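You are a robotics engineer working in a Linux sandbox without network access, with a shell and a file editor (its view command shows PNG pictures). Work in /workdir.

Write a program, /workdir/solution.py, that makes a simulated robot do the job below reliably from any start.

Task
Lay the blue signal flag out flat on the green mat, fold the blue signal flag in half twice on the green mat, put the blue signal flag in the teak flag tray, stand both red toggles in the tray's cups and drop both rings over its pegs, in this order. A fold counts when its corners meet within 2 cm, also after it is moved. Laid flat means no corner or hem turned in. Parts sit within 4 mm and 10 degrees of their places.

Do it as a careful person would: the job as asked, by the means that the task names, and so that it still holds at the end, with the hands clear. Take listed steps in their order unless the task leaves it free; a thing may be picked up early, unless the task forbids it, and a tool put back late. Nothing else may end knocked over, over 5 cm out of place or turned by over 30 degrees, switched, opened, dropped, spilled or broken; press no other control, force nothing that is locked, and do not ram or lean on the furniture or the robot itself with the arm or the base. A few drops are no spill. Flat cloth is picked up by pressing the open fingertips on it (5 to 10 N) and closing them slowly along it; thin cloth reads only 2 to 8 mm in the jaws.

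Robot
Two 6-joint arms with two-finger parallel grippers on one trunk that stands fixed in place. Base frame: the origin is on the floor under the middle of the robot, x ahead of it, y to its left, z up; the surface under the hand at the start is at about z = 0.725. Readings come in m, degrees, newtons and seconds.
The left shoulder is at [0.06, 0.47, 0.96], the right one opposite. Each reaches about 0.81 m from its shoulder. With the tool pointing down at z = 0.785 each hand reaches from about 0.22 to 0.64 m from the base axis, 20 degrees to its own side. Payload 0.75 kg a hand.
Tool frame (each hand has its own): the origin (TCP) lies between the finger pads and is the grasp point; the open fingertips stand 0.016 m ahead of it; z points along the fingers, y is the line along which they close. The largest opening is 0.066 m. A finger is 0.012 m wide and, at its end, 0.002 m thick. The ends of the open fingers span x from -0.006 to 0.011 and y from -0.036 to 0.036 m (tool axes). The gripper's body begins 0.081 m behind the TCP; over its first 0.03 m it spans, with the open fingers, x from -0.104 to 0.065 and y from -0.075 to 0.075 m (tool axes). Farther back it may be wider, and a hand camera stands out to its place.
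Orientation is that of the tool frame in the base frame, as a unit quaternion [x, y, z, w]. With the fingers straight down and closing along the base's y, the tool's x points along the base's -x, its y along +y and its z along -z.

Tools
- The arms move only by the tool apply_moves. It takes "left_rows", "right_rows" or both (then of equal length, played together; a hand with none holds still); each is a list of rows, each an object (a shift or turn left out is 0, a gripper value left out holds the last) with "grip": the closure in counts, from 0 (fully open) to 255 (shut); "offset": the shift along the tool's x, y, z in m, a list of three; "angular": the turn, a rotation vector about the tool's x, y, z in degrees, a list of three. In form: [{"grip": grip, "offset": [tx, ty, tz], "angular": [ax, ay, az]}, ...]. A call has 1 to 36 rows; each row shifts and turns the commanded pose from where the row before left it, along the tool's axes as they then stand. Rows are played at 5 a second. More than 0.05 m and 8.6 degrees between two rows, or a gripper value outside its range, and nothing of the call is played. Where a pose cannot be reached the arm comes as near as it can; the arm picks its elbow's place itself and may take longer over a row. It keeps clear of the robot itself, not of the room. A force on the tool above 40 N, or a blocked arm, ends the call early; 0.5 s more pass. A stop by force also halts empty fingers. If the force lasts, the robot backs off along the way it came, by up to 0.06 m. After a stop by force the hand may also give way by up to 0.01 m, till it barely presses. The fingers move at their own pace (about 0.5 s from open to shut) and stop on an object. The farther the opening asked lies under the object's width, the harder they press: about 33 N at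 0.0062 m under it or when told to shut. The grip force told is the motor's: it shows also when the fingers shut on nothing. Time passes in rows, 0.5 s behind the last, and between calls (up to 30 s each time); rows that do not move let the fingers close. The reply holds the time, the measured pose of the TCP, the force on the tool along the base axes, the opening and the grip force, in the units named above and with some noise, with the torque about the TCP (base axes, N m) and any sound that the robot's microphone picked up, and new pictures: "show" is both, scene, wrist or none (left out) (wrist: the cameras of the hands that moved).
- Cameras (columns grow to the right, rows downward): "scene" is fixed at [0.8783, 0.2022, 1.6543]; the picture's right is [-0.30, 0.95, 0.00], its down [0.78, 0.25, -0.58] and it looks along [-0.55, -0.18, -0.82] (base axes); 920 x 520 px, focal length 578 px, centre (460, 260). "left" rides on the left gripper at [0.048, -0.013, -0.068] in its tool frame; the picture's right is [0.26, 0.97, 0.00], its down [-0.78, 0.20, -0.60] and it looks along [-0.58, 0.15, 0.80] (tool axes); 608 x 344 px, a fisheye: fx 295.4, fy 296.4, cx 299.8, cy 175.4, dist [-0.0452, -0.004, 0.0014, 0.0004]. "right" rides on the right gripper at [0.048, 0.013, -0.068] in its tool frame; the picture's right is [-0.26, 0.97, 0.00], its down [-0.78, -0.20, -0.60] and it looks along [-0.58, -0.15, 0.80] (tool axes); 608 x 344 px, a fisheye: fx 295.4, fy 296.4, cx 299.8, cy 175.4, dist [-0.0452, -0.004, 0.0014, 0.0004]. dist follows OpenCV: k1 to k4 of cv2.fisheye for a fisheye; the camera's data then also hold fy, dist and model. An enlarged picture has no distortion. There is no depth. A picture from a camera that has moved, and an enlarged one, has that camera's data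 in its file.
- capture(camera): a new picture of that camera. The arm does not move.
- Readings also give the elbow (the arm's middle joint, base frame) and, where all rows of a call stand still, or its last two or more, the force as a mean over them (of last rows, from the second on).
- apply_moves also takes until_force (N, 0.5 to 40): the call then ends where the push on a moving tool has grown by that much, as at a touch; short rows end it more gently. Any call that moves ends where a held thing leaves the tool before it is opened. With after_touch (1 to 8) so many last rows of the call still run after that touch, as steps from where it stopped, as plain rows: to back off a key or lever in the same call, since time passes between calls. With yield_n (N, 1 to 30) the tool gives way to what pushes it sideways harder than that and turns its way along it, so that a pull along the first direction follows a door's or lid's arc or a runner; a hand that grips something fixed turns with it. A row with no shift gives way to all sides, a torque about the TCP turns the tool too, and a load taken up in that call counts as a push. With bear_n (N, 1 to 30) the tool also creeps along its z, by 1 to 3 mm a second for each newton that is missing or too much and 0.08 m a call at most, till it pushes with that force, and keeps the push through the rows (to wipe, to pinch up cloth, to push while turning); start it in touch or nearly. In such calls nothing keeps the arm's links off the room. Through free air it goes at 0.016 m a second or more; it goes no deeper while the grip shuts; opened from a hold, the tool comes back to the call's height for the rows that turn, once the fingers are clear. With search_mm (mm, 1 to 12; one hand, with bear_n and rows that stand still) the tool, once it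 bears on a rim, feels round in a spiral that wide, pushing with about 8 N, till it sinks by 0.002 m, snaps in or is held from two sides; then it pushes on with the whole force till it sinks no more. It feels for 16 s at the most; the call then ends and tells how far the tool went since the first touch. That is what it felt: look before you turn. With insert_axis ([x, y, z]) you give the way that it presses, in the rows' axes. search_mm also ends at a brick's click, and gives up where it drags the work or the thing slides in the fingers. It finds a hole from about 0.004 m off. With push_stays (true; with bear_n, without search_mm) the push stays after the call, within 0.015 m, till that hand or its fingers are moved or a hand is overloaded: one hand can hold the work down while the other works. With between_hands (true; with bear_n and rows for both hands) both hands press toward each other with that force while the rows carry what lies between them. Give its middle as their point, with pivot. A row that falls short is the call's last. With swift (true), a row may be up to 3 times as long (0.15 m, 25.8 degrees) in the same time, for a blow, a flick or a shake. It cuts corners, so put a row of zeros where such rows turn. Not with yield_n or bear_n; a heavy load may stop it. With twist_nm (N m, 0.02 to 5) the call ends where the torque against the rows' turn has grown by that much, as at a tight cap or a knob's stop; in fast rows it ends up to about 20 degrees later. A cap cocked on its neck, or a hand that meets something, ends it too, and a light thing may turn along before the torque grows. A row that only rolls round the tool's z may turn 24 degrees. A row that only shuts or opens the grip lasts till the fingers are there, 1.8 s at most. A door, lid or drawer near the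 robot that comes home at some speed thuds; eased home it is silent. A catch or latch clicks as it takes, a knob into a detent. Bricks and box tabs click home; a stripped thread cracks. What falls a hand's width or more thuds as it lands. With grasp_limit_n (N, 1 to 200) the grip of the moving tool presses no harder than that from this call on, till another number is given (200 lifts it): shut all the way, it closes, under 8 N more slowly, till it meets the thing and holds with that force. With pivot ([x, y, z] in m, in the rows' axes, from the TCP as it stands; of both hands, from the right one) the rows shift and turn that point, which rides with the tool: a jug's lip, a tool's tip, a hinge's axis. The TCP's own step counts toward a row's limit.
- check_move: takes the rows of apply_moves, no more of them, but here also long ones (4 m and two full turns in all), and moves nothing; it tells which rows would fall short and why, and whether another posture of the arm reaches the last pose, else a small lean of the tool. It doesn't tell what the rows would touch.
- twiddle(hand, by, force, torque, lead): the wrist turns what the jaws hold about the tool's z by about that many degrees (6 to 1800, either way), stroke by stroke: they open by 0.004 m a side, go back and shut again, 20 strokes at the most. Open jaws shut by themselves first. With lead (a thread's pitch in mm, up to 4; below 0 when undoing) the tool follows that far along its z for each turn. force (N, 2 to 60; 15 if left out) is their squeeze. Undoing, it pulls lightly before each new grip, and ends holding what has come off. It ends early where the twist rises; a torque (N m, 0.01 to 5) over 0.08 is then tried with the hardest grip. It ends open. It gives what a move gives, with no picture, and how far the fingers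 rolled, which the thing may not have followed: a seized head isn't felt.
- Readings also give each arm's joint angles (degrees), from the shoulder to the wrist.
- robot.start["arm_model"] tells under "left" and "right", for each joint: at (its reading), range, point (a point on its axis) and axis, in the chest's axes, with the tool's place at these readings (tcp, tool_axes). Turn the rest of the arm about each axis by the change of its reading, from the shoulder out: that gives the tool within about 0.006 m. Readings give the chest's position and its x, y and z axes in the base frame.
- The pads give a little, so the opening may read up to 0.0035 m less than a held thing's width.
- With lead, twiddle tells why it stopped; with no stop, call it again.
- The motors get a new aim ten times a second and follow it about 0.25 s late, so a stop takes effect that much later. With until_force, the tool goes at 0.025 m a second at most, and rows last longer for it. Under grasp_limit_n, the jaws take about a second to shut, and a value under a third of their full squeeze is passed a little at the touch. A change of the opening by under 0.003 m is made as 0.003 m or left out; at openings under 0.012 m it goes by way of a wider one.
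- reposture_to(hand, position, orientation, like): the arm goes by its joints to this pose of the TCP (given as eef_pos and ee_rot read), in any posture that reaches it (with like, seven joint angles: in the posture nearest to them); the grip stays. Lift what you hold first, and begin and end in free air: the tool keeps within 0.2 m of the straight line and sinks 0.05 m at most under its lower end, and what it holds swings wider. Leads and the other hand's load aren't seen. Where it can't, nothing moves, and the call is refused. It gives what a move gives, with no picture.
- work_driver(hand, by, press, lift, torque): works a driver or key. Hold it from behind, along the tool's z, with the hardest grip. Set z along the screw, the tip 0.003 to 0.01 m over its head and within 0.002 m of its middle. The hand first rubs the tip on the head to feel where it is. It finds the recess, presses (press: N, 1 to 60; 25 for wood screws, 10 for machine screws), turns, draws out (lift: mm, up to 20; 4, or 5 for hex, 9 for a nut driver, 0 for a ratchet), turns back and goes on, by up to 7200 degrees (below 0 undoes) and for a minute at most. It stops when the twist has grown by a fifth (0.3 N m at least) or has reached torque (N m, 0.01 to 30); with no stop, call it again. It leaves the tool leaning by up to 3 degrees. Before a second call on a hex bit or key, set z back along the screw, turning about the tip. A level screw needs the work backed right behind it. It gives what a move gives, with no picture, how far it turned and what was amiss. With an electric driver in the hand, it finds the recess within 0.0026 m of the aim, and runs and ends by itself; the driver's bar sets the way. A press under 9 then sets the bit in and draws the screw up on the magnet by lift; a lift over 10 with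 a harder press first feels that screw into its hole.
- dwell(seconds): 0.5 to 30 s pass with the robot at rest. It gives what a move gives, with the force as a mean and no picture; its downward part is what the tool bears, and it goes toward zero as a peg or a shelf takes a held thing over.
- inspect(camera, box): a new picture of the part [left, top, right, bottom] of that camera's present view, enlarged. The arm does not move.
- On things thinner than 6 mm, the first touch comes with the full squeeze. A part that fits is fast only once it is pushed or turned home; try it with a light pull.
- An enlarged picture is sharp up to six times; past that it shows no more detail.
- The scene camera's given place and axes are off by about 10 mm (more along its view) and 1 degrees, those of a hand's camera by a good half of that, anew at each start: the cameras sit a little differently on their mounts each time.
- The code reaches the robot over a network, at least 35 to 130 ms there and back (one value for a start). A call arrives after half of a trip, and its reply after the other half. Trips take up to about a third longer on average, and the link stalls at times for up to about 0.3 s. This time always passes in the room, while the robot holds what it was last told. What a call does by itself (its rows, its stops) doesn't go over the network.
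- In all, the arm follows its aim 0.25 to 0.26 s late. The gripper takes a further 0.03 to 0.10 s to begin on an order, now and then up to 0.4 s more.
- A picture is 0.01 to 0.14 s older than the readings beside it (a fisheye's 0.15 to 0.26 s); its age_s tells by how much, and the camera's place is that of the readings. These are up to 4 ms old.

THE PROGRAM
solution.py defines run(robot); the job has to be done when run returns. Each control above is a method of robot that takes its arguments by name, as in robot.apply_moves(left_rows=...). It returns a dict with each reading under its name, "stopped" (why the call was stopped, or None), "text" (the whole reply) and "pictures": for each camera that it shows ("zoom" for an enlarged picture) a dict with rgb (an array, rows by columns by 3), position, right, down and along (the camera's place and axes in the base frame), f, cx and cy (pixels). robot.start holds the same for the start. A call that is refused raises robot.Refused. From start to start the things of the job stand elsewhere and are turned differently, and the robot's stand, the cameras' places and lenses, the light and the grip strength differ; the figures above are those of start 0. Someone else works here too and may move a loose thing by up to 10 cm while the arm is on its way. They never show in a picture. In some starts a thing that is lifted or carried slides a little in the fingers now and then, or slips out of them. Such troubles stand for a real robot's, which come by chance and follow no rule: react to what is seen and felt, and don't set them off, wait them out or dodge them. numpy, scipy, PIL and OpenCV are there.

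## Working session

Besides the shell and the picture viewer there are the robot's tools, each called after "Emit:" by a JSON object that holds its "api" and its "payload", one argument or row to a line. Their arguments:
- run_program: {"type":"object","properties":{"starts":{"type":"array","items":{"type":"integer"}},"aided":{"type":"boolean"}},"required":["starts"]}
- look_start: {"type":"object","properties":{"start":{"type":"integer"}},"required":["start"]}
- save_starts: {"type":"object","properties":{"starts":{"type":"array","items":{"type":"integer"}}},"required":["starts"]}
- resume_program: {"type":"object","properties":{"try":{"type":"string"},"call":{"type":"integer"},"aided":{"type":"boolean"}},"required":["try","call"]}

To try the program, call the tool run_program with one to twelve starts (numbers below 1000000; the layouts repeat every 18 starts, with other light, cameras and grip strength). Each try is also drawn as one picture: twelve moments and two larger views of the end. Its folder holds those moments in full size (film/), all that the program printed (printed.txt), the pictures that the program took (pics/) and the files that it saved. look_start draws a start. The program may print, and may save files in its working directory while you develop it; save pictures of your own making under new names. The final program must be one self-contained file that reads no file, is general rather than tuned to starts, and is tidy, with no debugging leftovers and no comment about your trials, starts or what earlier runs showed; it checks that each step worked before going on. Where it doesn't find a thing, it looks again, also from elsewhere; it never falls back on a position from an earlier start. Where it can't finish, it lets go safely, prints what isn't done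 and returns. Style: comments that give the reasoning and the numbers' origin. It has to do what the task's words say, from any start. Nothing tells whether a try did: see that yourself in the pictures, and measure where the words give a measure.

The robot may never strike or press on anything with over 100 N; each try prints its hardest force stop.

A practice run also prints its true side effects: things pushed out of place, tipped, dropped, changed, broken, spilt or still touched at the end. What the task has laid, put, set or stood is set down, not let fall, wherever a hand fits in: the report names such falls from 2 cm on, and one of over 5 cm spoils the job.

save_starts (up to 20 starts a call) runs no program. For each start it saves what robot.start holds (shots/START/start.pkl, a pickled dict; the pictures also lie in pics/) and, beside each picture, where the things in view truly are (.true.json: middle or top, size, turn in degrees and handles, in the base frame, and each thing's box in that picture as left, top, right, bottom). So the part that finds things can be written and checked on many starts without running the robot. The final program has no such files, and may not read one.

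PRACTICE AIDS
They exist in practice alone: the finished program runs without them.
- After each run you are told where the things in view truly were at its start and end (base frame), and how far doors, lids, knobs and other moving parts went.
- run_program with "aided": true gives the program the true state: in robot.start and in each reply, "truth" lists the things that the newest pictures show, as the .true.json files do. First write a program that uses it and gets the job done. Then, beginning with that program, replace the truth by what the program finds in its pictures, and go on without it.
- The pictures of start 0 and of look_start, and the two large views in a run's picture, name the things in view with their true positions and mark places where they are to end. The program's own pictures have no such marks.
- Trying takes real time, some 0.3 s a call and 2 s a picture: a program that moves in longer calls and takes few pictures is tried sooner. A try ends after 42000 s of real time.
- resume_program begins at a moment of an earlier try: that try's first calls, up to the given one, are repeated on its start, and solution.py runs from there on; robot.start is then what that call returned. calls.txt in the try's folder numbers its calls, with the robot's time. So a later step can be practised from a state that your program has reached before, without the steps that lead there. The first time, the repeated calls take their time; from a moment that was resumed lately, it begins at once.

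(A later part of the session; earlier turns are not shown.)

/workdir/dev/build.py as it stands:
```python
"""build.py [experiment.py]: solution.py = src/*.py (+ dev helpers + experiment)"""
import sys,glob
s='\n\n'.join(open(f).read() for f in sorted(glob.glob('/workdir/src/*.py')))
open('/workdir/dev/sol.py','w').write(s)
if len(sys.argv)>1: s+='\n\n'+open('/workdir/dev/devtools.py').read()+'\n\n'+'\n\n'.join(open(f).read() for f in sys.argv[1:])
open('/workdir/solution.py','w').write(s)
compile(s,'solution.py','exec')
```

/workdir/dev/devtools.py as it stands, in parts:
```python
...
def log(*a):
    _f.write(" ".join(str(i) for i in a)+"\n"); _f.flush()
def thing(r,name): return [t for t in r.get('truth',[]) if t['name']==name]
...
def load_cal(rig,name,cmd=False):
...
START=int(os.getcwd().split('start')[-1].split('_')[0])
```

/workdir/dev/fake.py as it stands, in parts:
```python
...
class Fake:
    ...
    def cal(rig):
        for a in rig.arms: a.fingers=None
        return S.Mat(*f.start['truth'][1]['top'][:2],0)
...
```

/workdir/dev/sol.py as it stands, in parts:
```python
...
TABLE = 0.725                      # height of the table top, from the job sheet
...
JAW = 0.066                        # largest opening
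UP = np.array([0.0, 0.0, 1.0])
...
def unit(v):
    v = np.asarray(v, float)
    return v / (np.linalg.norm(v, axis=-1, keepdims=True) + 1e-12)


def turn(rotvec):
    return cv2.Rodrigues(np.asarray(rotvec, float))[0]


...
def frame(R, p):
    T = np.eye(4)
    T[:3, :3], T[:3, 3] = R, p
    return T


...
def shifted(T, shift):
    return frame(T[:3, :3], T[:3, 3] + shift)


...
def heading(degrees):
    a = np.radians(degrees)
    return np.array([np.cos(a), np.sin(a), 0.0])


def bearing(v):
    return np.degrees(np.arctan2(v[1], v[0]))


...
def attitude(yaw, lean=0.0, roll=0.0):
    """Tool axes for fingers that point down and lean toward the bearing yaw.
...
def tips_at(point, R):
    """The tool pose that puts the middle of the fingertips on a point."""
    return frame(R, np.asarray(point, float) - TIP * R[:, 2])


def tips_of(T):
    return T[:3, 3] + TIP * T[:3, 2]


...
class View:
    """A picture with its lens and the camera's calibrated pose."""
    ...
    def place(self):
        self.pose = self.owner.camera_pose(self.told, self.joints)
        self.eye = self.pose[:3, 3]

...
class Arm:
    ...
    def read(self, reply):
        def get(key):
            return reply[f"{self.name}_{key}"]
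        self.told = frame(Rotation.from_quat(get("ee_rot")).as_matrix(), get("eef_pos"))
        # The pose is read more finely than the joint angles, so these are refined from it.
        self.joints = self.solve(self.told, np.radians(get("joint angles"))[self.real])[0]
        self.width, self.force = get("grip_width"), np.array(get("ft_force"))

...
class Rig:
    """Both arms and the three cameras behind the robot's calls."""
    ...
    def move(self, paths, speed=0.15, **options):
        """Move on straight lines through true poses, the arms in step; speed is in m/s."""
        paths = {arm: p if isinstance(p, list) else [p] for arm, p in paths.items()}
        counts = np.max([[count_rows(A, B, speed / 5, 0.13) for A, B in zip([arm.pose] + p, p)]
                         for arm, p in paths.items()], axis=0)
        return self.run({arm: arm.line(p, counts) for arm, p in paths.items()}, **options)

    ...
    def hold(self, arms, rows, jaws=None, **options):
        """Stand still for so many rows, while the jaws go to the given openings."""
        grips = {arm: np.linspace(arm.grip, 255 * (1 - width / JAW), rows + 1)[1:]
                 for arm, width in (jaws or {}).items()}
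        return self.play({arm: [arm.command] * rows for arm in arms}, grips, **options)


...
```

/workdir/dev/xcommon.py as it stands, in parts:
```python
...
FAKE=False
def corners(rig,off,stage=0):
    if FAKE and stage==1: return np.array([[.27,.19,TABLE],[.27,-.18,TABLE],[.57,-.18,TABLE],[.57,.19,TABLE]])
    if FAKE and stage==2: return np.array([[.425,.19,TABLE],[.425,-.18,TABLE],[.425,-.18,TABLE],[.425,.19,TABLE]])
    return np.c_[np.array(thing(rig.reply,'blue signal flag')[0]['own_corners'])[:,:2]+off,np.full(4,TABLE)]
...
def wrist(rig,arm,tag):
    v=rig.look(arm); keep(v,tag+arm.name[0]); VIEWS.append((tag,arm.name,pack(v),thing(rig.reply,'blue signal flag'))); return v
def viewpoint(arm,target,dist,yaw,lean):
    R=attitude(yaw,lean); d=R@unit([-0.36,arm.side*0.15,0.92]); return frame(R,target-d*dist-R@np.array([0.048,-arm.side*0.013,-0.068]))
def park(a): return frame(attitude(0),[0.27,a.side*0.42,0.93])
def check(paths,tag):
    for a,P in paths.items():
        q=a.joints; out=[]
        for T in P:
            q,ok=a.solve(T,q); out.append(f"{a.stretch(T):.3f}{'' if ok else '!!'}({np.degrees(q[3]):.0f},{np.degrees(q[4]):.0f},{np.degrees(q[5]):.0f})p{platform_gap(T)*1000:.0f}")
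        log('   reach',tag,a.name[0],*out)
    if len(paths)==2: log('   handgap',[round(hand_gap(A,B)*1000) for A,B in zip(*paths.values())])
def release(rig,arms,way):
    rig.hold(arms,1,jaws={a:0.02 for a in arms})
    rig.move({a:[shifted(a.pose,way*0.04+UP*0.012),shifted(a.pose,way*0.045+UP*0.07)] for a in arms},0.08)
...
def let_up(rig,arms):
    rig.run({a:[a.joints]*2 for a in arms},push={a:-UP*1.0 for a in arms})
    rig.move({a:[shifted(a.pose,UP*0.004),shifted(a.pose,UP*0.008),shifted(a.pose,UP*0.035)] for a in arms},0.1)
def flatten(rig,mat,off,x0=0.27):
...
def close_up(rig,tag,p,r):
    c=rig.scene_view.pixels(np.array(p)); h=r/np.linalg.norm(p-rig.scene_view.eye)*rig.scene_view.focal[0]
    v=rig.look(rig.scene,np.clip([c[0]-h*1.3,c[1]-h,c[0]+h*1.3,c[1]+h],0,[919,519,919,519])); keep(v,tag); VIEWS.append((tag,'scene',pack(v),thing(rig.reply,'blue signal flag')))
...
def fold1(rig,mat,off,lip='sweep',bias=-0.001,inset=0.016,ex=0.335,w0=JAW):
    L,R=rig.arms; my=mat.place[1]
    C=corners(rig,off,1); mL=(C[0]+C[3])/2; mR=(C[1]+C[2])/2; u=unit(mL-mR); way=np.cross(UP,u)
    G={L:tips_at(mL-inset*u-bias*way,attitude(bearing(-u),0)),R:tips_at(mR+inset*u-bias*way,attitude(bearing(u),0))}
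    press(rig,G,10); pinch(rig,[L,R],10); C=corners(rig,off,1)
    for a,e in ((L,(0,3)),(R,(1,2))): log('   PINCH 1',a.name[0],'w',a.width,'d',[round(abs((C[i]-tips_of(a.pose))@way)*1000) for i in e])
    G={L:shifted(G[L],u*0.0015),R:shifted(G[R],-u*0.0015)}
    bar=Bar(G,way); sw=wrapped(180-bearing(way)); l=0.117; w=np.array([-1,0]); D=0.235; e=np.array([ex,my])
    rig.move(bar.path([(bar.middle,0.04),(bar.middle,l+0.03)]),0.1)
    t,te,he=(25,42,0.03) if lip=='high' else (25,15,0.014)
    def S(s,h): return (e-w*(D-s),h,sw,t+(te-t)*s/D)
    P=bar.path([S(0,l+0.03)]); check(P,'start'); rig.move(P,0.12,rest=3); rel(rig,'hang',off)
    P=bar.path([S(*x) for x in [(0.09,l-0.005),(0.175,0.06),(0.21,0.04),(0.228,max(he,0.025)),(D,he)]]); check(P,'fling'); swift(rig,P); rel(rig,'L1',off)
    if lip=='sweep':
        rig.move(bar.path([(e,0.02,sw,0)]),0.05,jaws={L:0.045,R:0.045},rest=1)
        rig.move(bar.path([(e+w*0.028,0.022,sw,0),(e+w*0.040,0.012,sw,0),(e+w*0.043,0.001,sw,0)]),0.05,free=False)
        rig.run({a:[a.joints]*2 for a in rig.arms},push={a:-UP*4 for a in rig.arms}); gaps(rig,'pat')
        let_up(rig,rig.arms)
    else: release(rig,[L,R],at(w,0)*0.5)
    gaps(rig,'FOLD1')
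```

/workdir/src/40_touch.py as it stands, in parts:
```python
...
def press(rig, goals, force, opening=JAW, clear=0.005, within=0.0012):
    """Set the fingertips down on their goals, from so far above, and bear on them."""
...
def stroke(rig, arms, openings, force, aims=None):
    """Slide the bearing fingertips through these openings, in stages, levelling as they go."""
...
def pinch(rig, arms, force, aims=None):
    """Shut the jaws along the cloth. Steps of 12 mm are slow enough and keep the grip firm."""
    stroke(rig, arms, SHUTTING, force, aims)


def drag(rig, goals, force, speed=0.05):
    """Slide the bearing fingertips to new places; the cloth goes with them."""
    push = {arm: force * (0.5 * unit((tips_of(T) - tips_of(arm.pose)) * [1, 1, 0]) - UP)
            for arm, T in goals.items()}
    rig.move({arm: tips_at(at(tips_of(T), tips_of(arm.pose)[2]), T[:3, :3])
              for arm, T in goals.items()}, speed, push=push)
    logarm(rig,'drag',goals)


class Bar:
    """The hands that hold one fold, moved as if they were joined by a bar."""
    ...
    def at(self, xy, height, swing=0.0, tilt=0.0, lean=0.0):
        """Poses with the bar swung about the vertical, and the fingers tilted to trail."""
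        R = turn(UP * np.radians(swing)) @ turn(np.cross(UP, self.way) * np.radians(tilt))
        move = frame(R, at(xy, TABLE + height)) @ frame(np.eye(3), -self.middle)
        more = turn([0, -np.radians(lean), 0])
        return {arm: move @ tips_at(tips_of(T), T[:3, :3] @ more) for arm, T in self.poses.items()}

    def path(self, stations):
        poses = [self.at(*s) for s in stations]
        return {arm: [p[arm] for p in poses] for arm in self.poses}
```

View /workdir/dev/m.png

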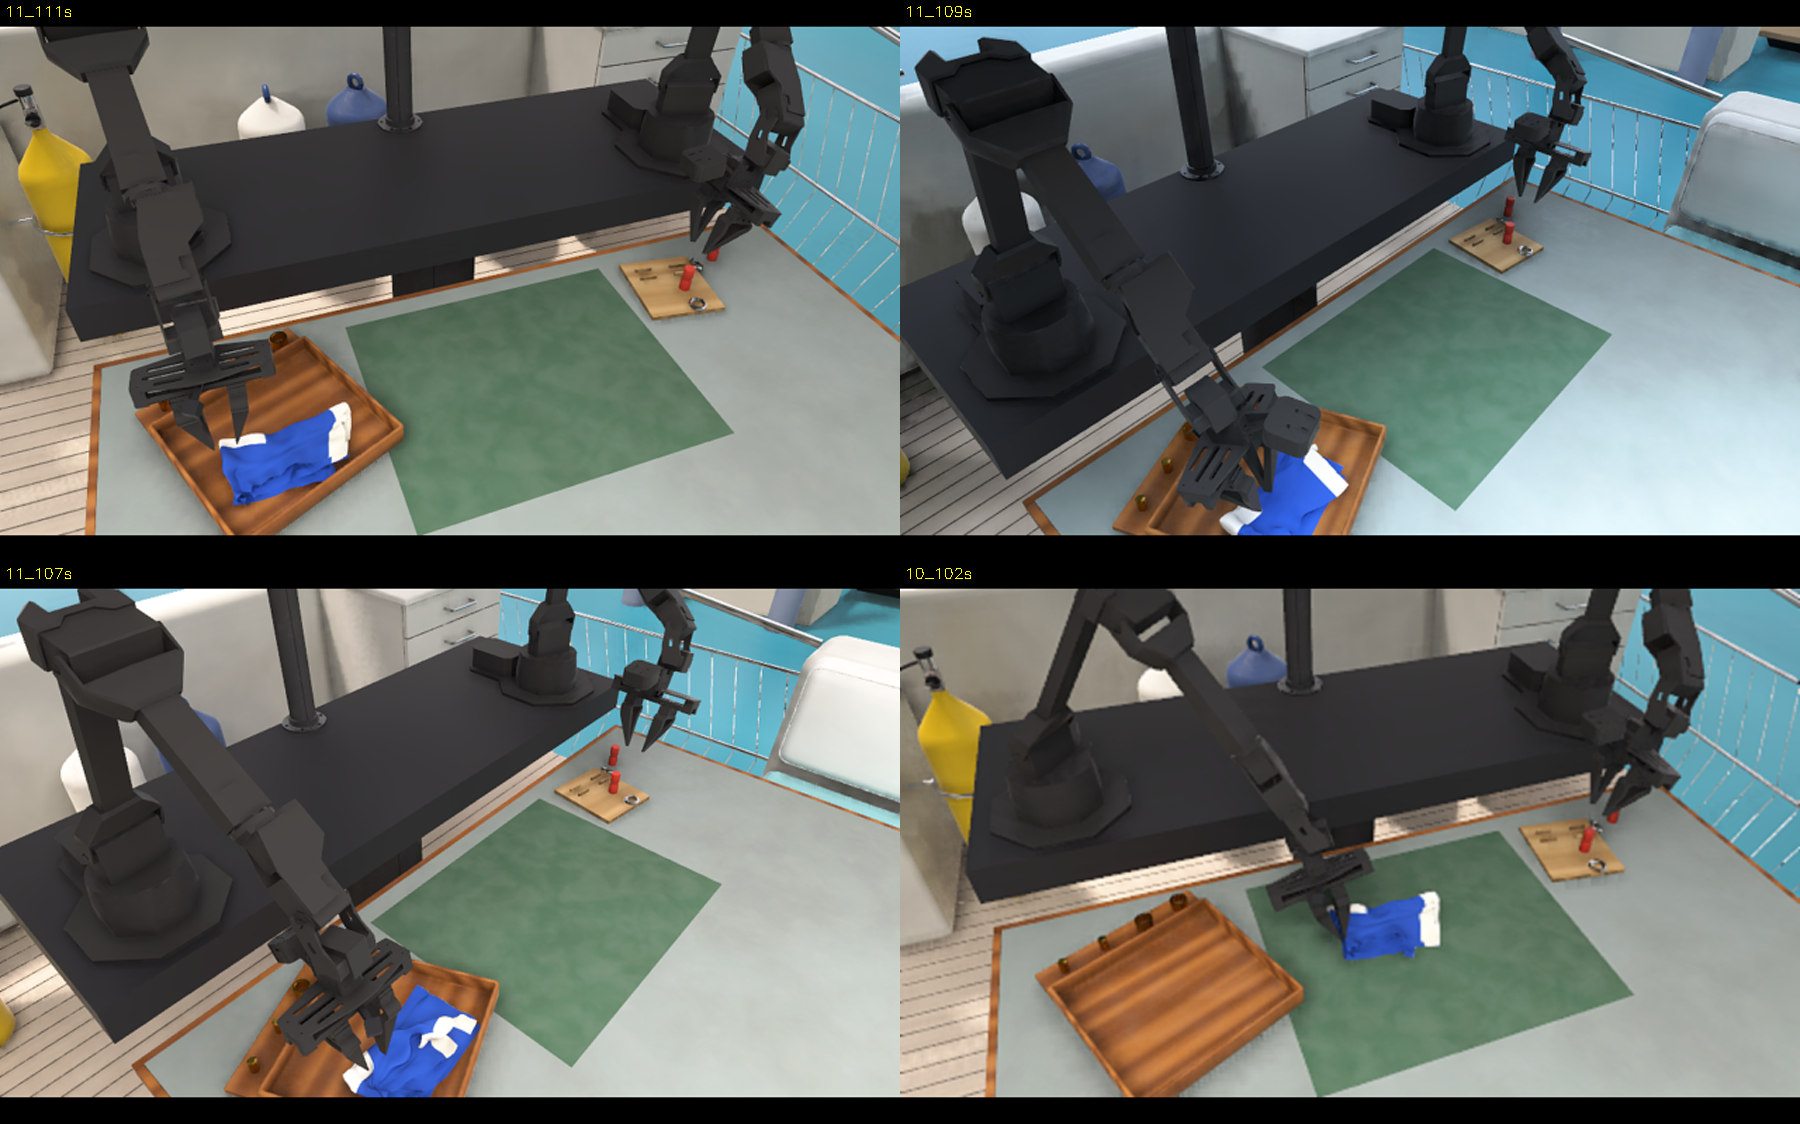

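```bash
cd /workdir; python3 - <<'E'
import re
s=open('src/40_touch.py').read()
s=s.replace('''    push = {arm: force * (0.5 * unit((tips_of(T) - tips_of(arm.pose)) * [1, 1, 0]) - UP)
            for arm, T in goals.items()}
''','''    ways = {arm: (tips_of(T) - tips_of(arm.pose)) * [1, 1, 0] for arm, T in goals.items()}
    push = {arm: force * (0.5 * d / (np.linalg.norm(d) + 0.004) - UP) for arm, d in ways.items()}
''')
open('src/40_touch.py','w').write(s)
s=open('dev/xcommon.py').read()
s=s.replace("G={L:tips_at(mL-inset*u-bias*way,attitude(bearing(-u),0)),R:tips_at(mR+inset*u-bias*way,attitude(bearing(u),0))}","G={L:tips_at(mL-inset*u-bias*way,attitude(bearing(-u),0)),R:tips_at(mR+inset*u-(bias+0.002)*way,attitude(bearing(u),0))}")
s=s.replace("    else: release(rig,[L,R],at(w,0)*0.5)","""    elif lip=='near':
        rig.move(bar.path([(e+w*0.035,0.012,sw,8)]),0.08); rig.hold([L,R],1,jaws={L:0.02,R:0.02}); rig.move(bar.path([(e+w*0.045,0.025,sw,5),(e+w*0.045,0.08,sw,0)]),0.1)
    else: release(rig,[L,R],at(w,0)*0.5)""")
open('dev/xcommon.py','w').write(s)
E
cat > dev/x12.py <<'E'
def shutting(w):
    st=[[w],[w-0.006],[w-0.013]]+([[w-0.023]] if w>0.05 else []); last=st[-1][0]
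    return st+[list(np.arange(last-0.012,0.006,-0.013))+[0,0]]
def rel2(rig,tag,off,arm):
    f=thing(rig.reply,'blue signal flag')
    if not f: return
    f=f[0]; C=np.array(f['own_corners'])+np.r_[off,0]-UP*TABLE; m=tips_of(arm.pose)-UP*TABLE; D=np.linalg.norm(C[:,None]-C,axis=2)*1000
    log(f"   REL {tag:8s} tip",(m*1000).round(),'x',(C[:,0]*1000).round(),'y',(C[:,1]*1000).round(),'z',(C[:,2]*1000).round(),'MAX',D.max().round(),'open',f['lies_open'],'top',f['top_z'],'w',arm.width,(rig.reply['stopped'] or '')[:50])
def run2(robot):
    rig=Rig(robot); L,R=rig.arms
    mat=load_cal(rig,f'/workdir/runs/010_start{START}/cal.pkl'); rig.scene_view=View(robot.start['pictures']['scene'],rig.scene)
    off=mat.place[:2]-thing(robot.start,'green mat')[0]['top'][:2]; my=mat.place[1]
    o,w,along,k,out=[(-10,35,35,1,'open'),(-10,35,60,.85,'brush'),(-10,45,35,.85,'tilt'),(-10,45,60,1,'open'),(8,30,35,1,'brush'),(8,30,60,.85,'tilt'),
        (10,45,35,.85,'open'),(10,45,60,1,'brush'),(12,66,35,1,'tilt'),(12,66,60,.85,'brush'),(-25,50,35,1,'tilt'),(-25,45,45,.92,'brush')][V%12]
    log('mode',o,w,along,k,out); o/=1000; w/=1000; along/=1000
    flatten(rig,mat,off); fold1(rig,mat,off,'near')
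    C=corners(rig,off,2); mL=(C[0]+C[3])/2; mR=(C[1]+C[2])/2; u=unit(mL-mR); a0=np.cross(u,UP)
    corner=u*min(C[0]@u,C[3]@u)+a0*min(C[0]@a0,C[3]@a0)+UP*TABLE
    rig.move({R:viewpoint(R,at((0.40,0.03),TABLE),0.27,100,25),L:tips_at(corner-a0*along-u*0.03+UP*0.08,attitude(bearing(a0),10))},0.22)
    for attempt in range(2):
        p=corner-a0*along-u*(o+w/2); G={L:tips_at(p,attitude(bearing(a0),10))}
        press(rig,G,8,opening=w,clear=0.012); rel2(rig,'pressed',off,L); wrist(rig,L,'pressed')
        aim={L:-0.0004/w if o<0 else 0.0}
        st=shutting(w); stroke(rig,[L],st[:-1],8,aim); wrist(rig,L,'half'); stroke(rig,[L],st[-1:],8,aim); rig.hold([L],1); rel2(rig,'shut',off,L); wrist(rig,L,'shut')
        rig.move({L:shifted(G[L],UP*0.04-u*0.01)},0.08); rel2(rig,'up',off,L); close_up(rig,'up',p+UP*0.02,0.07)
        if FAKE or L.width>0.001: break
        o,w=0.012,0.066; rig.hold([L],2,jaws={L:w})
    t=o+w; r=0.185-t; yo=0.015; X=p[0]; R0=attitude(0,10); Y=np.array([0,1.,0])
    def P(y,h,tilt=0): return tips_at([X,y,TABLE+h],turn([np.radians(tilt),0,0])@R0)
    rig.move({L:P(0.21,r+0.02)},0.1); rel2(rig,'lifted',off,L)
    C=corners(rig,off,2); s=np.clip(yo-(C[1][1]+C[2][1])/2,0,0.12)
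    rig.move({L:P(0.21+s,r+0.02)},0.1); rel2(rig,'dragged',off,L); close_up(rig,'dragged',at((X,0.15),0.78),0.17)
    def target():
        C=corners(rig,off,2); c=(C[1]+C[2])/2
        return np.array([X,yo]) if FAKE else np.array([c[0]+p[0]-mL[0],c[1]])
    yf=target()[1]+0.177; X=target()[0]; T=25 if out=='tilt' else 0
    def arc(deg): a=np.radians(deg); q=r*(1-(1-k)*np.sin(2*a)); return P(yf-q*np.sin(a),q*np.cos(a)+0.012,T*deg/80)
    rig.move({L:arc(0)},0.1); rel2(rig,'apex',off,L); close_up(rig,'apex',at((X,0.15),0.78),0.17)
    check({L:[arc(d) for d in (25,50,75)]},'arc')
    rig.move({L:[arc(25),arc(50)]},0.08); rel2(rig,'50',off,L); close_up(rig,'a50',at((X,0.12),0.76),0.14)
    rig.move({L:arc(72)},0.08); rel2(rig,'72',off,L)
    X,y=target(); y=max(y+t-0.008,0.0 if T==0 else 0.06)
    check({L:[P(y,0.012,T)]},'end'); rig.move({L:[P(y,0.025,T),P(y,0.010,T)]},0.05); rel2(rig,'laid',off,L); close_up(rig,'laid',at((X,0.09),0.74),0.12); wrist(rig,L,'laid'); wrist(rig,R,'laid')
    if out=='open': rig.hold([L],4,jaws={L:JAW}); wrist(rig,L,'open'); rig.move({L:P(y-0.005,0.07)},0.08)
    if out=='brush': rig.hold([L],3,jaws={L:0.035}); wrist(rig,L,'open'); rig.move({L:[P(y-0.02,0.010),P(y-0.045,0.008),P(y-0.05,0.06)]},0.05)
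    if out=='tilt': rig.hold([L],3,jaws={L:0.03}); wrist(rig,L,'open'); rig.move({L:[P(y-0.035,0.014,15),P(y-0.04,0.07,5)]},0.05)
    rig.move({L:frame(attitude(0,10),[0.3,0.25,0.9])},0.2); rel2(rig,'FOLD2',off,L); close_up(rig,'fold2',at((X,0.09),0.74),0.12); wrist(rig,R,'fold2')
    C=corners(rig,off,2); c=C.mean(0) if not FAKE else at((0.44,yo),TABLE); piv=c+[-0.055,0.045,0]
    rig.move({R:park(R),L:tips_at(piv+UP*0.08,attitude(80,0))},0.22)
    press(rig,{L:tips_at(piv,attitude(80,0))},5,clear=0.012,within=0.003); rel2(rig,'pivot',off,L)
    for yaw in (-10,-100): drag(rig,{L:tips_at(piv,attitude(yaw,0))},5)
    let_up(rig,[L]); rig.move({L:frame(attitude(-60,10),[0.36,0.3,0.9])},0.22); rel2(rig,'TURNED',off,L); close_up(rig,'turned',piv-Y*0.04,0.14)
    q=piv-Y*(0.177-0.045-0.012); G={R:tips_at(q,attitude(0,10))}
    rig.move({R:shifted(G[R],UP*0.08)},0.22); press(rig,G,6,clear=0.02,within=0.003); wrist(rig,R,'edge'); pinch(rig,[R],6); rig.hold([R],1); rel2(rig,'shut3',off,R); close_up(rig,'shut3',q+Y*0.05,0.12)
    tc=at(np.array((0.408,-0.359))+off,0.731); ty=24; A=heading(ty); Lf=heading(ty+90); bar=Bar(G,-Y)
    rim=tc+0.122*Lf+A*0.01; end=rim-0.20*Lf; h=0.05 if V%2 else 0.065
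    B=bar.path([(q,0.025,0,10),(rim+0.035*Lf,h,ty-8,20),(rim-0.06*Lf,h,ty,10),(end,0.04,ty,0),(end,0.018,ty,0)]); check(B,'carry'); rig.move({R:B[R][:3]},0.08); close_up(rig,'rim',rim,0.14); rig.move({R:B[R][3:]},0.08); rel2(rig,'in',off,R)
    rig.hold([R],2,jaws={R:0.03}); rig.move({R:shifted(R.pose,UP*0.1-A*0.03)},0.08); rel2(rig,'TRAY',off,R); wrist(rig,R,'tray')
E
python3 dev/build.py dev/xcommon.py dev/x12.py && for s in 0 36; do python3 dev/fake.py $s; grep -E "reach" /tmp/fake_start$s/log.txt | cut -c1-220; done
```

```text
t 89.10000000000063
   reach start l 0.522(-18,52,-46)p262
   reach start r 0.530(-18,53,-46)p264
   reach fling l 0.457(-20,44,-37)p186 0.400(-23,35,-25)p107 0.380(-24,32,-20)p74 0.370(-25,30,-16)p57 0.367(-26,28,-14)p51
   reach fling r 0.465(-20,45,-36)p188 0.409(-22,36,-25)p109 0.389(-23,33,-20)p76 0.379(-24,31,-16)p59 0.376(-25,29,-14)p53
   reach arc l 0.472(-9,61,53)p132 0.505(-9,61,58)p129 0.523(-10,58,61)p129
   reach end l 0.527(-10,54,62)p129
   reach carry r 0.471(-3,37,55)p124 0.331(38,27,-14)p98 0.338(20,32,-18)p134 0.356(7,29,-25)p184 0.356(8,25,-26)p184
t 89.70000000000064
   reach start l 0.522(-18,52,-46)p262
   reach start r 0.530(-18,53,-46)p264
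   reach fling l 0.457(-20,44,-37)p186 0.400(-23,35,-25)p107 0.380(-24,32,-20)p74 0.370(-25,30,-16)p57 0.367(-26,28,-14)p51
   reach fling r 0.465(-20,45,-36)p188 0.409(-22,36,-25)p109 0.389(-23,33,-20)p76 0.379(-24,31,-16)p59 0.376(-25,29,-14)p53
   reach arc l 0.479(-14,65,56)p129 0.527(-18,75,60)p129 0.576(-20,88,61)p129
   reach end l 0.580(-21,87,62)p129
   reach carry r 0.471(-3,37,55)p124 0.331(38,27,-14)p98 0.338(20,32,-18)p134 0.356(7,29,-25)p184 0.356(8,25,-26)p184
```

Emit:
{"api": "run_program", "payload": {
  "starts": [0,18,36,54,72,90,108,126,144,162,180,198],
  "aided": true
}}

```text
start 0: the program ran to its end; ended at 121 s after 90 calls; force stops 0; side effects: none; picture: runs/015_start0/film.png
truly, at the start (base frame, m): blue signal flag middle [0.416, 0.02, 0.732], its own corners [[0.277, 0.141, 0.725], [0.268, -0.113, 0.736], [0.568, -0.105, 0.725], [0.572, 0.09, 0.727]], 63% lying open; green mat top [0.415, 0.005, 0.725], turned -90.0 degrees; teak flag tray inside top [0.408, -0.359, 0.731], turned -66.0 degrees; teak flag tray middle [0.385, -0.369, 0.741], turned -66.0 degrees; flag toggle middle [0.268, 0.445, 0.747], turned 27.0 degrees; halyard ring middle [0.282, 0.4, 0.735], turned -65.0 degrees; flag toggle middle [0.329, 0.341, 0.756], turned -42.0 degrees; halyard ring middle [0.374, 0.336, 0.737], turned -177.0 degrees; toggle board middle [0.314, 0.325, 0.733], turned -98.0 degrees
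truly, at the end (base frame, m): blue signal flag middle [0.418, -0.395, 0.736], its own corners [[0.321, -0.336, 0.732], [0.327, -0.375, 0.731], [0.335, -0.375, 0.732], [0.332, -0.339, 0.733]], 18% lying open; green mat top [0.415, 0.005, 0.725], turned -90.0 degrees; teak flag tray inside top [0.408, -0.359, 0.731], turned -66.0 degrees; teak flag tray middle [0.385, -0.369, 0.741], turned -66.0 degrees; flag toggle middle [0.268, 0.445, 0.747], turned 27.0 degrees; halyard ring middle [0.282, 0.4, 0.735], turned -65.0 degrees; flag toggle middle [0.329, 0.341, 0.756], turned -42.0 degrees; halyard ring middle [0.374, 0.336, 0.737], turned -177.0 degrees; toggle board middle [0.314, 0.325, 0.733], turned -98.0 degrees

start 18: the program ran to its end; ended at 120 s after 90 calls; force stops 0; side effects: none; picture: runs/015_start18/film.png
truly, at the start (base frame, m): blue signal flag middle [0.416, 0.02, 0.732], its own corners [[0.277, 0.141, 0.725], [0.268, -0.113, 0.736], [0.568, -0.105, 0.725], [0.572, 0.09, 0.727]], 63% lying open; green mat top [0.415, 0.005, 0.725], turned -90.0 degrees; teak flag tray inside top [0.408, -0.359, 0.731], turned -66.0 degrees; teak flag tray middle [0.385, -0.369, 0.741], turned -66.0 degrees; flag toggle middle [0.268, 0.445, 0.747], turned 27.0 degrees; halyard ring middle [0.282, 0.4, 0.735], turned -65.0 degrees; flag toggle middle [0.329, 0.341, 0.756], turned -42.0 degrees; halyard ring middle [0.374, 0.336, 0.737], turned -177.0 degrees; toggle board middle [0.314, 0.325, 0.733], turned -98.0 degrees
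truly, at the end (base frame, m): blue signal flag middle [0.422, -0.385, 0.736], its own corners [[0.329, -0.345, 0.749], [0.327, -0.348, 0.731], [0.32, -0.354, 0.731], [0.322, -0.343, 0.731]], 18% lying open; green mat top [0.415, 0.005, 0.725], turned -90.0 degrees; teak flag tray inside top [0.408, -0.359, 0.731], turned -66.0 degrees; teak flag tray middle [0.385, -0.369, 0.741], turned -66.0 degrees; flag toggle middle [0.268, 0.445, 0.747], turned 27.0 degrees; halyard ring middle [0.282, 0.4, 0.735], turned -65.0 degrees; flag toggle middle [0.329, 0.341, 0.756], turned -42.0 degrees; halyard ring middle [0.374, 0.336, 0.737], turned -177.0 degrees; toggle board middle [0.314, 0.325, 0.733], turned -98.0 degrees

start 36: the program ran to its end; ended at 119 s after 95 calls; force stops 0; side effects: none; picture: runs/015_start36/film.png
truly, at the start (base frame, m): blue signal flag middle [0.416, 0.02, 0.732], its own corners [[0.277, 0.141, 0.725], [0.268, -0.113, 0.736], [0.568, -0.105, 0.725], [0.572, 0.09, 0.727]], 63% lying open; green mat top [0.415, 0.005, 0.725], turned -90.0 degrees; teak flag tray inside top [0.408, -0.359, 0.731], turned -66.0 degrees; teak flag tray middle [0.385, -0.369, 0.741], turned -66.0 degrees; flag toggle middle [0.268, 0.445, 0.747], turned 27.0 degrees; halyard ring middle [0.282, 0.4, 0.735], turned -65.0 degrees; flag toggle middle [0.329, 0.341, 0.756], turned -42.0 degrees; halyard ring middle [0.374, 0.336, 0.737], turned -177.0 degrees; toggle board middle [0.314, 0.325, 0.733], turned -98.0 degrees
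truly, at the end (base frame, m): blue signal flag middle [0.421, -0.398, 0.737], its own corners [[0.348, -0.358, 0.735], [0.344, -0.328, 0.731], [0.337, -0.334, 0.731], [0.347, -0.352, 0.733]], 17% lying open; green mat top [0.415, 0.005, 0.725], turned -90.0 degrees; teak flag tray inside top [0.408, -0.359, 0.731], turned -66.0 degrees; teak flag tray middle [0.385, -0.369, 0.741], turned -66.0 degrees; flag toggle middle [0.268, 0.445, 0.747], turned 27.0 degrees; halyard ring middle [0.282, 0.4, 0.735], turned -65.0 degrees; flag toggle middle [0.329, 0.341, 0.756], turned -42.0 degrees; halyard ring middle [0.374, 0.336, 0.737], turned -177.0 degrees; toggle board middle [0.314, 0.325, 0.733], turned -98.0 degrees

start 54: the program ran to its end; ended at 117 s after 92 calls; force stops 0; side effects: none; picture: runs/015_start54/film.png
truly, at the start (base frame, m): blue signal flag middle [0.416, 0.02, 0.732], its own corners [[0.277, 0.141, 0.725], [0.268, -0.113, 0.736], [0.568, -0.105, 0.725], [0.572, 0.09, 0.727]], 63% lying open; green mat top [0.415, 0.005, 0.725], turned -90.0 degrees; teak flag tray inside top [0.408, -0.359, 0.731], turned -66.0 degrees; teak flag tray middle [0.385, -0.369, 0.741], turned -66.0 degrees; flag toggle middle [0.268, 0.445, 0.747], turned 27.0 degrees; halyard ring middle [0.282, 0.4, 0.735], turned -65.0 degrees; flag toggle middle [0.329, 0.341, 0.756], turned -42.0 degrees; halyard ring middle [0.374, 0.336, 0.737], turned -177.0 degrees; toggle board middle [0.314, 0.325, 0.733], turned -98.0 degrees
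truly, at the end (base frame, m): blue signal flag middle [0.311, 0.041, 0.73], its own corners [[0.294, 0.029, 0.742], [0.252, 0.123, 0.725], [0.245, 0.124, 0.725], [0.281, 0.12, 0.726]], 21% lying open; green mat top [0.415, 0.005, 0.725], turned -90.0 degrees; teak flag tray inside top [0.408, -0.359, 0.731], turned -66.0 degrees; teak flag tray middle [0.385, -0.369, 0.741], turned -66.0 degrees; flag toggle middle [0.268, 0.445, 0.747], turned 27.0 degrees; halyard ring middle [0.282, 0.4, 0.735], turned -65.0 degrees; flag toggle middle [0.329, 0.341, 0.756], turned -42.0 degrees; halyard ring middle [0.374, 0.336, 0.737], turned -177.0 degrees; toggle board middle [0.314, 0.325, 0.733], turned -98.0 degrees

start 72: the program ran to its end; ended at 116 s after 94 calls; force stops 0; side effects: none; picture: runs/015_start72/film.png
truly, at the start (base frame, m): blue signal flag middle [0.416, 0.02, 0.732], its own corners [[0.277, 0.141, 0.725], [0.268, -0.113, 0.736], [0.568, -0.105, 0.725], [0.572, 0.09, 0.727]], 63% lying open; green mat top [0.415, 0.005, 0.725], turned -90.0 degrees; teak flag tray inside top [0.408, -0.359, 0.731], turned -66.0 degrees; teak flag tray middle [0.385, -0.369, 0.741], turned -66.0 degrees; flag toggle middle [0.268, 0.445, 0.747], turned 27.0 degrees; halyard ring middle [0.282, 0.4, 0.735], turned -65.0 degrees; flag toggle middle [0.329, 0.341, 0.756], turned -42.0 degrees; halyard ring middle [0.374, 0.336, 0.737], turned -177.0 degrees; toggle board middle [0.314, 0.325, 0.733], turned -98.0 degrees
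truly, at the end (base frame, m): blue signal flag middle [0.42, -0.349, 0.736], its own corners [[0.325, -0.387, 0.731], [0.33, -0.316, 0.731], [0.334, -0.291, 0.731], [0.359, -0.309, 0.735]], 24% lying open; green mat top [0.415, 0.005, 0.725], turned -90.0 degrees; teak flag tray inside top [0.408, -0.359, 0.731], turned -66.0 degrees; teak flag tray middle [0.385, -0.369, 0.741], turned -66.0 degrees; flag toggle middle [0.268, 0.445, 0.747], turned 27.0 degrees; halyard ring middle [0.282, 0.4, 0.735], turned -65.0 degrees; flag toggle middle [0.329, 0.341, 0.756], turned -42.0 degrees; halyard ring middle [0.374, 0.336, 0.737], turned -177.0 degrees; toggle board middle [0.314, 0.325, 0.733], turned -98.0 degrees

start 90: the program ran to its end; ended at 113 s after 94 calls; force stops 0; side effects: none; picture: runs/015_start90/film.png
truly, at the start (base frame, m): blue signal flag middle [0.416, 0.02, 0.732], its own corners [[0.277, 0.141, 0.725], [0.268, -0.113, 0.736], [0.568, -0.105, 0.725], [0.572, 0.09, 0.727]], 63% lying open; green mat top [0.415, 0.005, 0.725], turned -90.0 degrees; teak flag tray inside top [0.408, -0.359, 0.731], turned -66.0 degrees; teak flag tray middle [0.385, -0.369, 0.741], turned -66.0 degrees; flag toggle middle [0.268, 0.445, 0.747], turned 27.0 degrees; halyard ring middle [0.282, 0.4, 0.735], turned -65.0 degrees; flag toggle middle [0.329, 0.341, 0.756], turned -42.0 degrees; halyard ring middle [0.374, 0.336, 0.737], turned -177.0 degrees; toggle board middle [0.314, 0.325, 0.733], turned -98.0 degrees
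truly, at the end (base frame, m): blue signal flag middle [0.389, 0.029, 0.732], its own corners [[0.303, 0.022, 0.725], [0.293, 0.081, 0.725], [0.294, 0.086, 0.725], [0.35, 0.013, 0.731]], 21% lying open; green mat top [0.415, 0.005, 0.725], turned -90.0 degrees; teak flag tray inside top [0.408, -0.359, 0.731], turned -66.0 degrees; teak flag tray middle [0.385, -0.369, 0.741], turned -66.0 degrees; flag toggle middle [0.268, 0.445, 0.747], turned 27.0 degrees; halyard ring middle [0.282, 0.4, 0.735], turned -65.0 degrees; flag toggle middle [0.329, 0.341, 0.756], turned -42.0 degrees; halyard ring middle [0.374, 0.336, 0.737], turned -177.0 degrees; toggle board middle [0.314, 0.325, 0.733], turned -98.0 degrees

start 108: the program ran to its end; ended at 120 s after 95 calls; force stops 0; side effects: none; picture: runs/015_start108/film.png
truly, at the start (base frame, m): blue signal flag middle [0.416, 0.02, 0.732], its own corners [[0.277, 0.141, 0.725], [0.268, -0.113, 0.736], [0.568, -0.105, 0.725], [0.572, 0.09, 0.727]], 63% lying open; green mat top [0.415, 0.005, 0.725], turned -90.0 degrees; teak flag tray inside top [0.408, -0.359, 0.731], turned -66.0 degrees; teak flag tray middle [0.385, -0.369, 0.741], turned -66.0 degrees; flag toggle middle [0.268, 0.445, 0.747], turned 27.0 degrees; halyard ring middle [0.282, 0.4, 0.735], turned -65.0 degrees; flag toggle middle [0.329, 0.341, 0.756], turned -42.0 degrees; halyard ring middle [0.374, 0.336, 0.737], turned -177.0 degrees; toggle board middle [0.314, 0.325, 0.733], turned -98.0 degrees
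truly, at the end (base frame, m): blue signal flag middle [0.344, 0.053, 0.729], its own corners [[0.295, 0.058, 0.731], [0.283, 0.136, 0.725], [0.27, 0.134, 0.725], [0.285, 0.052, 0.734]], 20% lying open; green mat top [0.415, 0.005, 0.725], turned -90.0 degrees; teak flag tray inside top [0.408, -0.359, 0.731], turned -66.0 degrees; teak flag tray middle [0.385, -0.369, 0.741], turned -66.0 degrees; flag toggle middle [0.268, 0.445, 0.747], turned 27.0 degrees; halyard ring middle [0.282, 0.4, 0.735], turned -65.0 degrees; flag toggle middle [0.329, 0.341, 0.756], turned -42.0 degrees; halyard ring middle [0.374, 0.336, 0.737], turned -177.0 degrees; toggle board middle [0.314, 0.325, 0.733], turned -98.0 degrees

start 126: the program ran to its end; ended at 120 s after 90 calls; force stops 0; side effects: none; picture: runs/015_start126/film.png
truly, at the start (base frame, m): blue signal flag middle [0.416, 0.02, 0.732], its own corners [[0.277, 0.141, 0.725], [0.268, -0.113, 0.736], [0.568, -0.105, 0.725], [0.572, 0.09, 0.727]], 63% lying open; green mat top [0.415, 0.005, 0.725], turned -90.0 degrees; teak flag tray inside top [0.408, -0.359, 0.731], turned -66.0 degrees; teak flag tray middle [0.385, -0.369, 0.741], turned -66.0 degrees; flag toggle middle [0.268, 0.445, 0.747], turned 27.0 degrees; halyard ring middle [0.282, 0.4, 0.735], turned -65.0 degrees; flag toggle middle [0.329, 0.341, 0.756], turned -42.0 degrees; halyard ring middle [0.374, 0.336, 0.737], turned -177.0 degrees; toggle board middle [0.314, 0.325, 0.733], turned -98.0 degrees
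truly, at the end (base frame, m): blue signal flag middle [0.343, 0.056, 0.73], its own corners [[0.294, 0.056, 0.727], [0.28, 0.137, 0.725], [0.27, 0.138, 0.725], [0.289, 0.051, 0.733]], 22% lying open; green mat top [0.415, 0.005, 0.725], turned -90.0 degrees; teak flag tray inside top [0.408, -0.359, 0.731], turned -66.0 degrees; teak flag tray middle [0.385, -0.369, 0.741], turned -66.0 degrees; flag toggle middle [0.268, 0.445, 0.747], turned 27.0 degrees; halyard ring middle [0.282, 0.4, 0.735], turned -65.0 degrees; flag toggle middle [0.329, 0.341, 0.756], turned -42.0 degrees; halyard ring middle [0.374, 0.336, 0.737], turned -177.0 degrees; toggle board middle [0.314, 0.325, 0.733], turned -98.0 degrees

start 144: the program ran to its end; ended at 119 s after 97 calls; force stops 0; side effects: none; picture: runs/015_start144/film.png
truly, at the start (base frame, m): blue signal flag middle [0.416, 0.02, 0.732], its own corners [[0.277, 0.141, 0.725], [0.268, -0.113, 0.736], [0.568, -0.105, 0.725], [0.572, 0.09, 0.727]], 63% lying open; green mat top [0.415, 0.005, 0.725], turned -90.0 degrees; teak flag tray inside top [0.408, -0.359, 0.731], turned -66.0 degrees; teak flag tray middle [0.385, -0.369, 0.741], turned -66.0 degrees; flag toggle middle [0.268, 0.445, 0.747], turned 27.0 degrees; halyard ring middle [0.282, 0.4, 0.735], turned -65.0 degrees; flag toggle middle [0.329, 0.341, 0.756], turned -42.0 degrees; halyard ring middle [0.374, 0.336, 0.737], turned -177.0 degrees; toggle board middle [0.314, 0.325, 0.733], turned -98.0 degrees
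truly, at the end (base frame, m): blue signal flag middle [0.35, 0.059, 0.729], its own corners [[0.304, 0.052, 0.731], [0.3, 0.156, 0.725], [0.297, 0.159, 0.725], [0.289, 0.061, 0.739]], 20% lying open; green mat top [0.415, 0.005, 0.725], turned -90.0 degrees; teak flag tray inside top [0.408, -0.359, 0.731], turned -66.0 degrees; teak flag tray middle [0.385, -0.369, 0.741], turned -66.0 degrees; flag toggle middle [0.268, 0.445, 0.747], turned 27.0 degrees; halyard ring middle [0.282, 0.4, 0.735], turned -65.0 degrees; flag toggle middle [0.329, 0.341, 0.756], turned -42.0 degrees; halyard ring middle [0.374, 0.336, 0.737], turned -177.0 degrees; toggle board middle [0.314, 0.325, 0.733], turned -98.0 degrees

start 162: the program ran to its end; ended at 123 s after 96 calls; force stops 0; side effects: none; picture: runs/015_start162/film.png
truly, at the start (base frame, m): blue signal flag middle [0.416, 0.02, 0.732], its own corners [[0.277, 0.141, 0.725], [0.268, -0.113, 0.736], [0.568, -0.105, 0.725], [0.572, 0.09, 0.727]], 63% lying open; green mat top [0.415, 0.005, 0.725], turned -90.0 degrees; teak flag tray inside top [0.408, -0.359, 0.731], turned -66.0 degrees; teak flag tray middle [0.385, -0.369, 0.741], turned -66.0 degrees; flag toggle middle [0.268, 0.445, 0.747], turned 27.0 degrees; halyard ring middle [0.282, 0.4, 0.735], turned -65.0 degrees; flag toggle middle [0.329, 0.341, 0.756], turned -42.0 degrees; halyard ring middle [0.374, 0.336, 0.737], turned -177.0 degrees; toggle board middle [0.314, 0.325, 0.733], turned -98.0 degrees
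truly, at the end (base frame, m): blue signal flag middle [0.382, 0.121, 0.733], its own corners [[0.32, 0.079, 0.731], [0.313, 0.209, 0.725], [0.303, 0.218, 0.725], [0.333, 0.121, 0.739]], 23% lying open; green mat top [0.415, 0.005, 0.725], turned -90.0 degrees; teak flag tray inside top [0.408, -0.359, 0.731], turned -66.0 degrees; teak flag tray middle [0.385, -0.369, 0.741], turned -66.0 degrees; flag toggle middle [0.268, 0.445, 0.747], turned 27.0 degrees; halyard ring middle [0.282, 0.4, 0.735], turned -65.0 degrees; flag toggle middle [0.329, 0.341, 0.756], turned -42.0 degrees; halyard ring middle [0.374, 0.336, 0.737], turned -177.0 degrees; toggle board middle [0.314, 0.325, 0.733], turned -98.0 degrees

start 180: the program ran to its end; ended at 112 s after 91 calls; force stops 0; side effects: none; picture: runs/015_start180/film.png
truly, at the start (base frame, m): blue signal flag middle [0.416, 0.02, 0.732], its own corners [[0.277, 0.141, 0.725], [0.268, -0.113, 0.736], [0.568, -0.105, 0.725], [0.572, 0.09, 0.727]], 63% lying open; green mat top [0.415, 0.005, 0.725], turned -90.0 degrees; teak flag tray inside top [0.408, -0.359, 0.731], turned -66.0 degrees; teak flag tray middle [0.385, -0.369, 0.741], turned -66.0 degrees; flag toggle middle [0.268, 0.445, 0.747], turned 27.0 degrees; halyard ring middle [0.282, 0.4, 0.735], turned -65.0 degrees; flag toggle middle [0.329, 0.341, 0.756], turned -42.0 degrees; halyard ring middle [0.374, 0.336, 0.737], turned -177.0 degrees; toggle board middle [0.314, 0.325, 0.733], turned -98.0 degrees
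truly, at the end (base frame, m): blue signal flag middle [0.409, -0.321, 0.743], its own corners [[0.455, -0.424, 0.746], [0.315, -0.242, 0.748], [0.302, -0.248, 0.75], [0.353, -0.365, 0.742]], 28% lying open; green mat top [0.415, 0.005, 0.725], turned -90.0 degrees; teak flag tray inside top [0.408, -0.359, 0.731], turned -66.0 degrees; teak flag tray middle [0.385, -0.369, 0.741], turned -66.0 degrees; flag toggle middle [0.268, 0.445, 0.747], turned 27.0 degrees; halyard ring middle [0.282, 0.4, 0.735], turned -65.0 degrees; flag toggle middle [0.329, 0.341, 0.756], turned -42.0 degrees; halyard ring middle [0.374, 0.336, 0.737], turned -177.0 degrees; toggle board middle [0.314, 0.325, 0.733], turned -98.0 degrees

start 198: the program ran to its end; ended at 126 s after 96 calls; force stops 0; side effects: none; picture: runs/015_start198/film.png
truly, at the start (base frame, m): blue signal flag middle [0.416, 0.02, 0.732], its own corners [[0.277, 0.141, 0.725], [0.268, -0.113, 0.736], [0.568, -0.105, 0.725], [0.572, 0.09, 0.727]], 63% lying open; green mat top [0.415, 0.005, 0.725], turned -90.0 degrees; teak flag tray inside top [0.408, -0.359, 0.731], turned -66.0 degrees; teak flag tray middle [0.385, -0.369, 0.741], turned -66.0 degrees; flag toggle middle [0.268, 0.445, 0.747], turned 27.0 degrees; halyard ring middle [0.282, 0.4, 0.735], turned -65.0 degrees; flag toggle middle [0.329, 0.341, 0.756], turned -42.0 degrees; halyard ring middle [0.374, 0.336, 0.737], turned -177.0 degrees; toggle board middle [0.314, 0.325, 0.733], turned -98.0 degrees
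truly, at the end (base frame, m): blue signal flag middle [0.422, -0.363, 0.736], its own corners [[0.322, -0.401, 0.731], [0.327, -0.321, 0.731], [0.336, -0.311, 0.732], [0.35, -0.285, 0.752]], 21% lying open; green mat top [0.415, 0.005, 0.725], turned -90.0 degrees; teak flag tray inside top [0.408, -0.359, 0.731], turned -66.0 degrees; teak flag tray middle [0.385, -0.369, 0.741], turned -66.0 degrees; flag toggle middle [0.268, 0.445, 0.747], turned 27.0 degrees; halyard ring middle [0.282, 0.4, 0.735], turned -65.0 degrees; flag toggle middle [0.329, 0.341, 0.756], turned -42.0 degrees; halyard ring middle [0.374, 0.336, 0.737], turned -177.0 degrees; toggle board middle [0.314, 0.325, 0.733], turned -98.0 degrees
```

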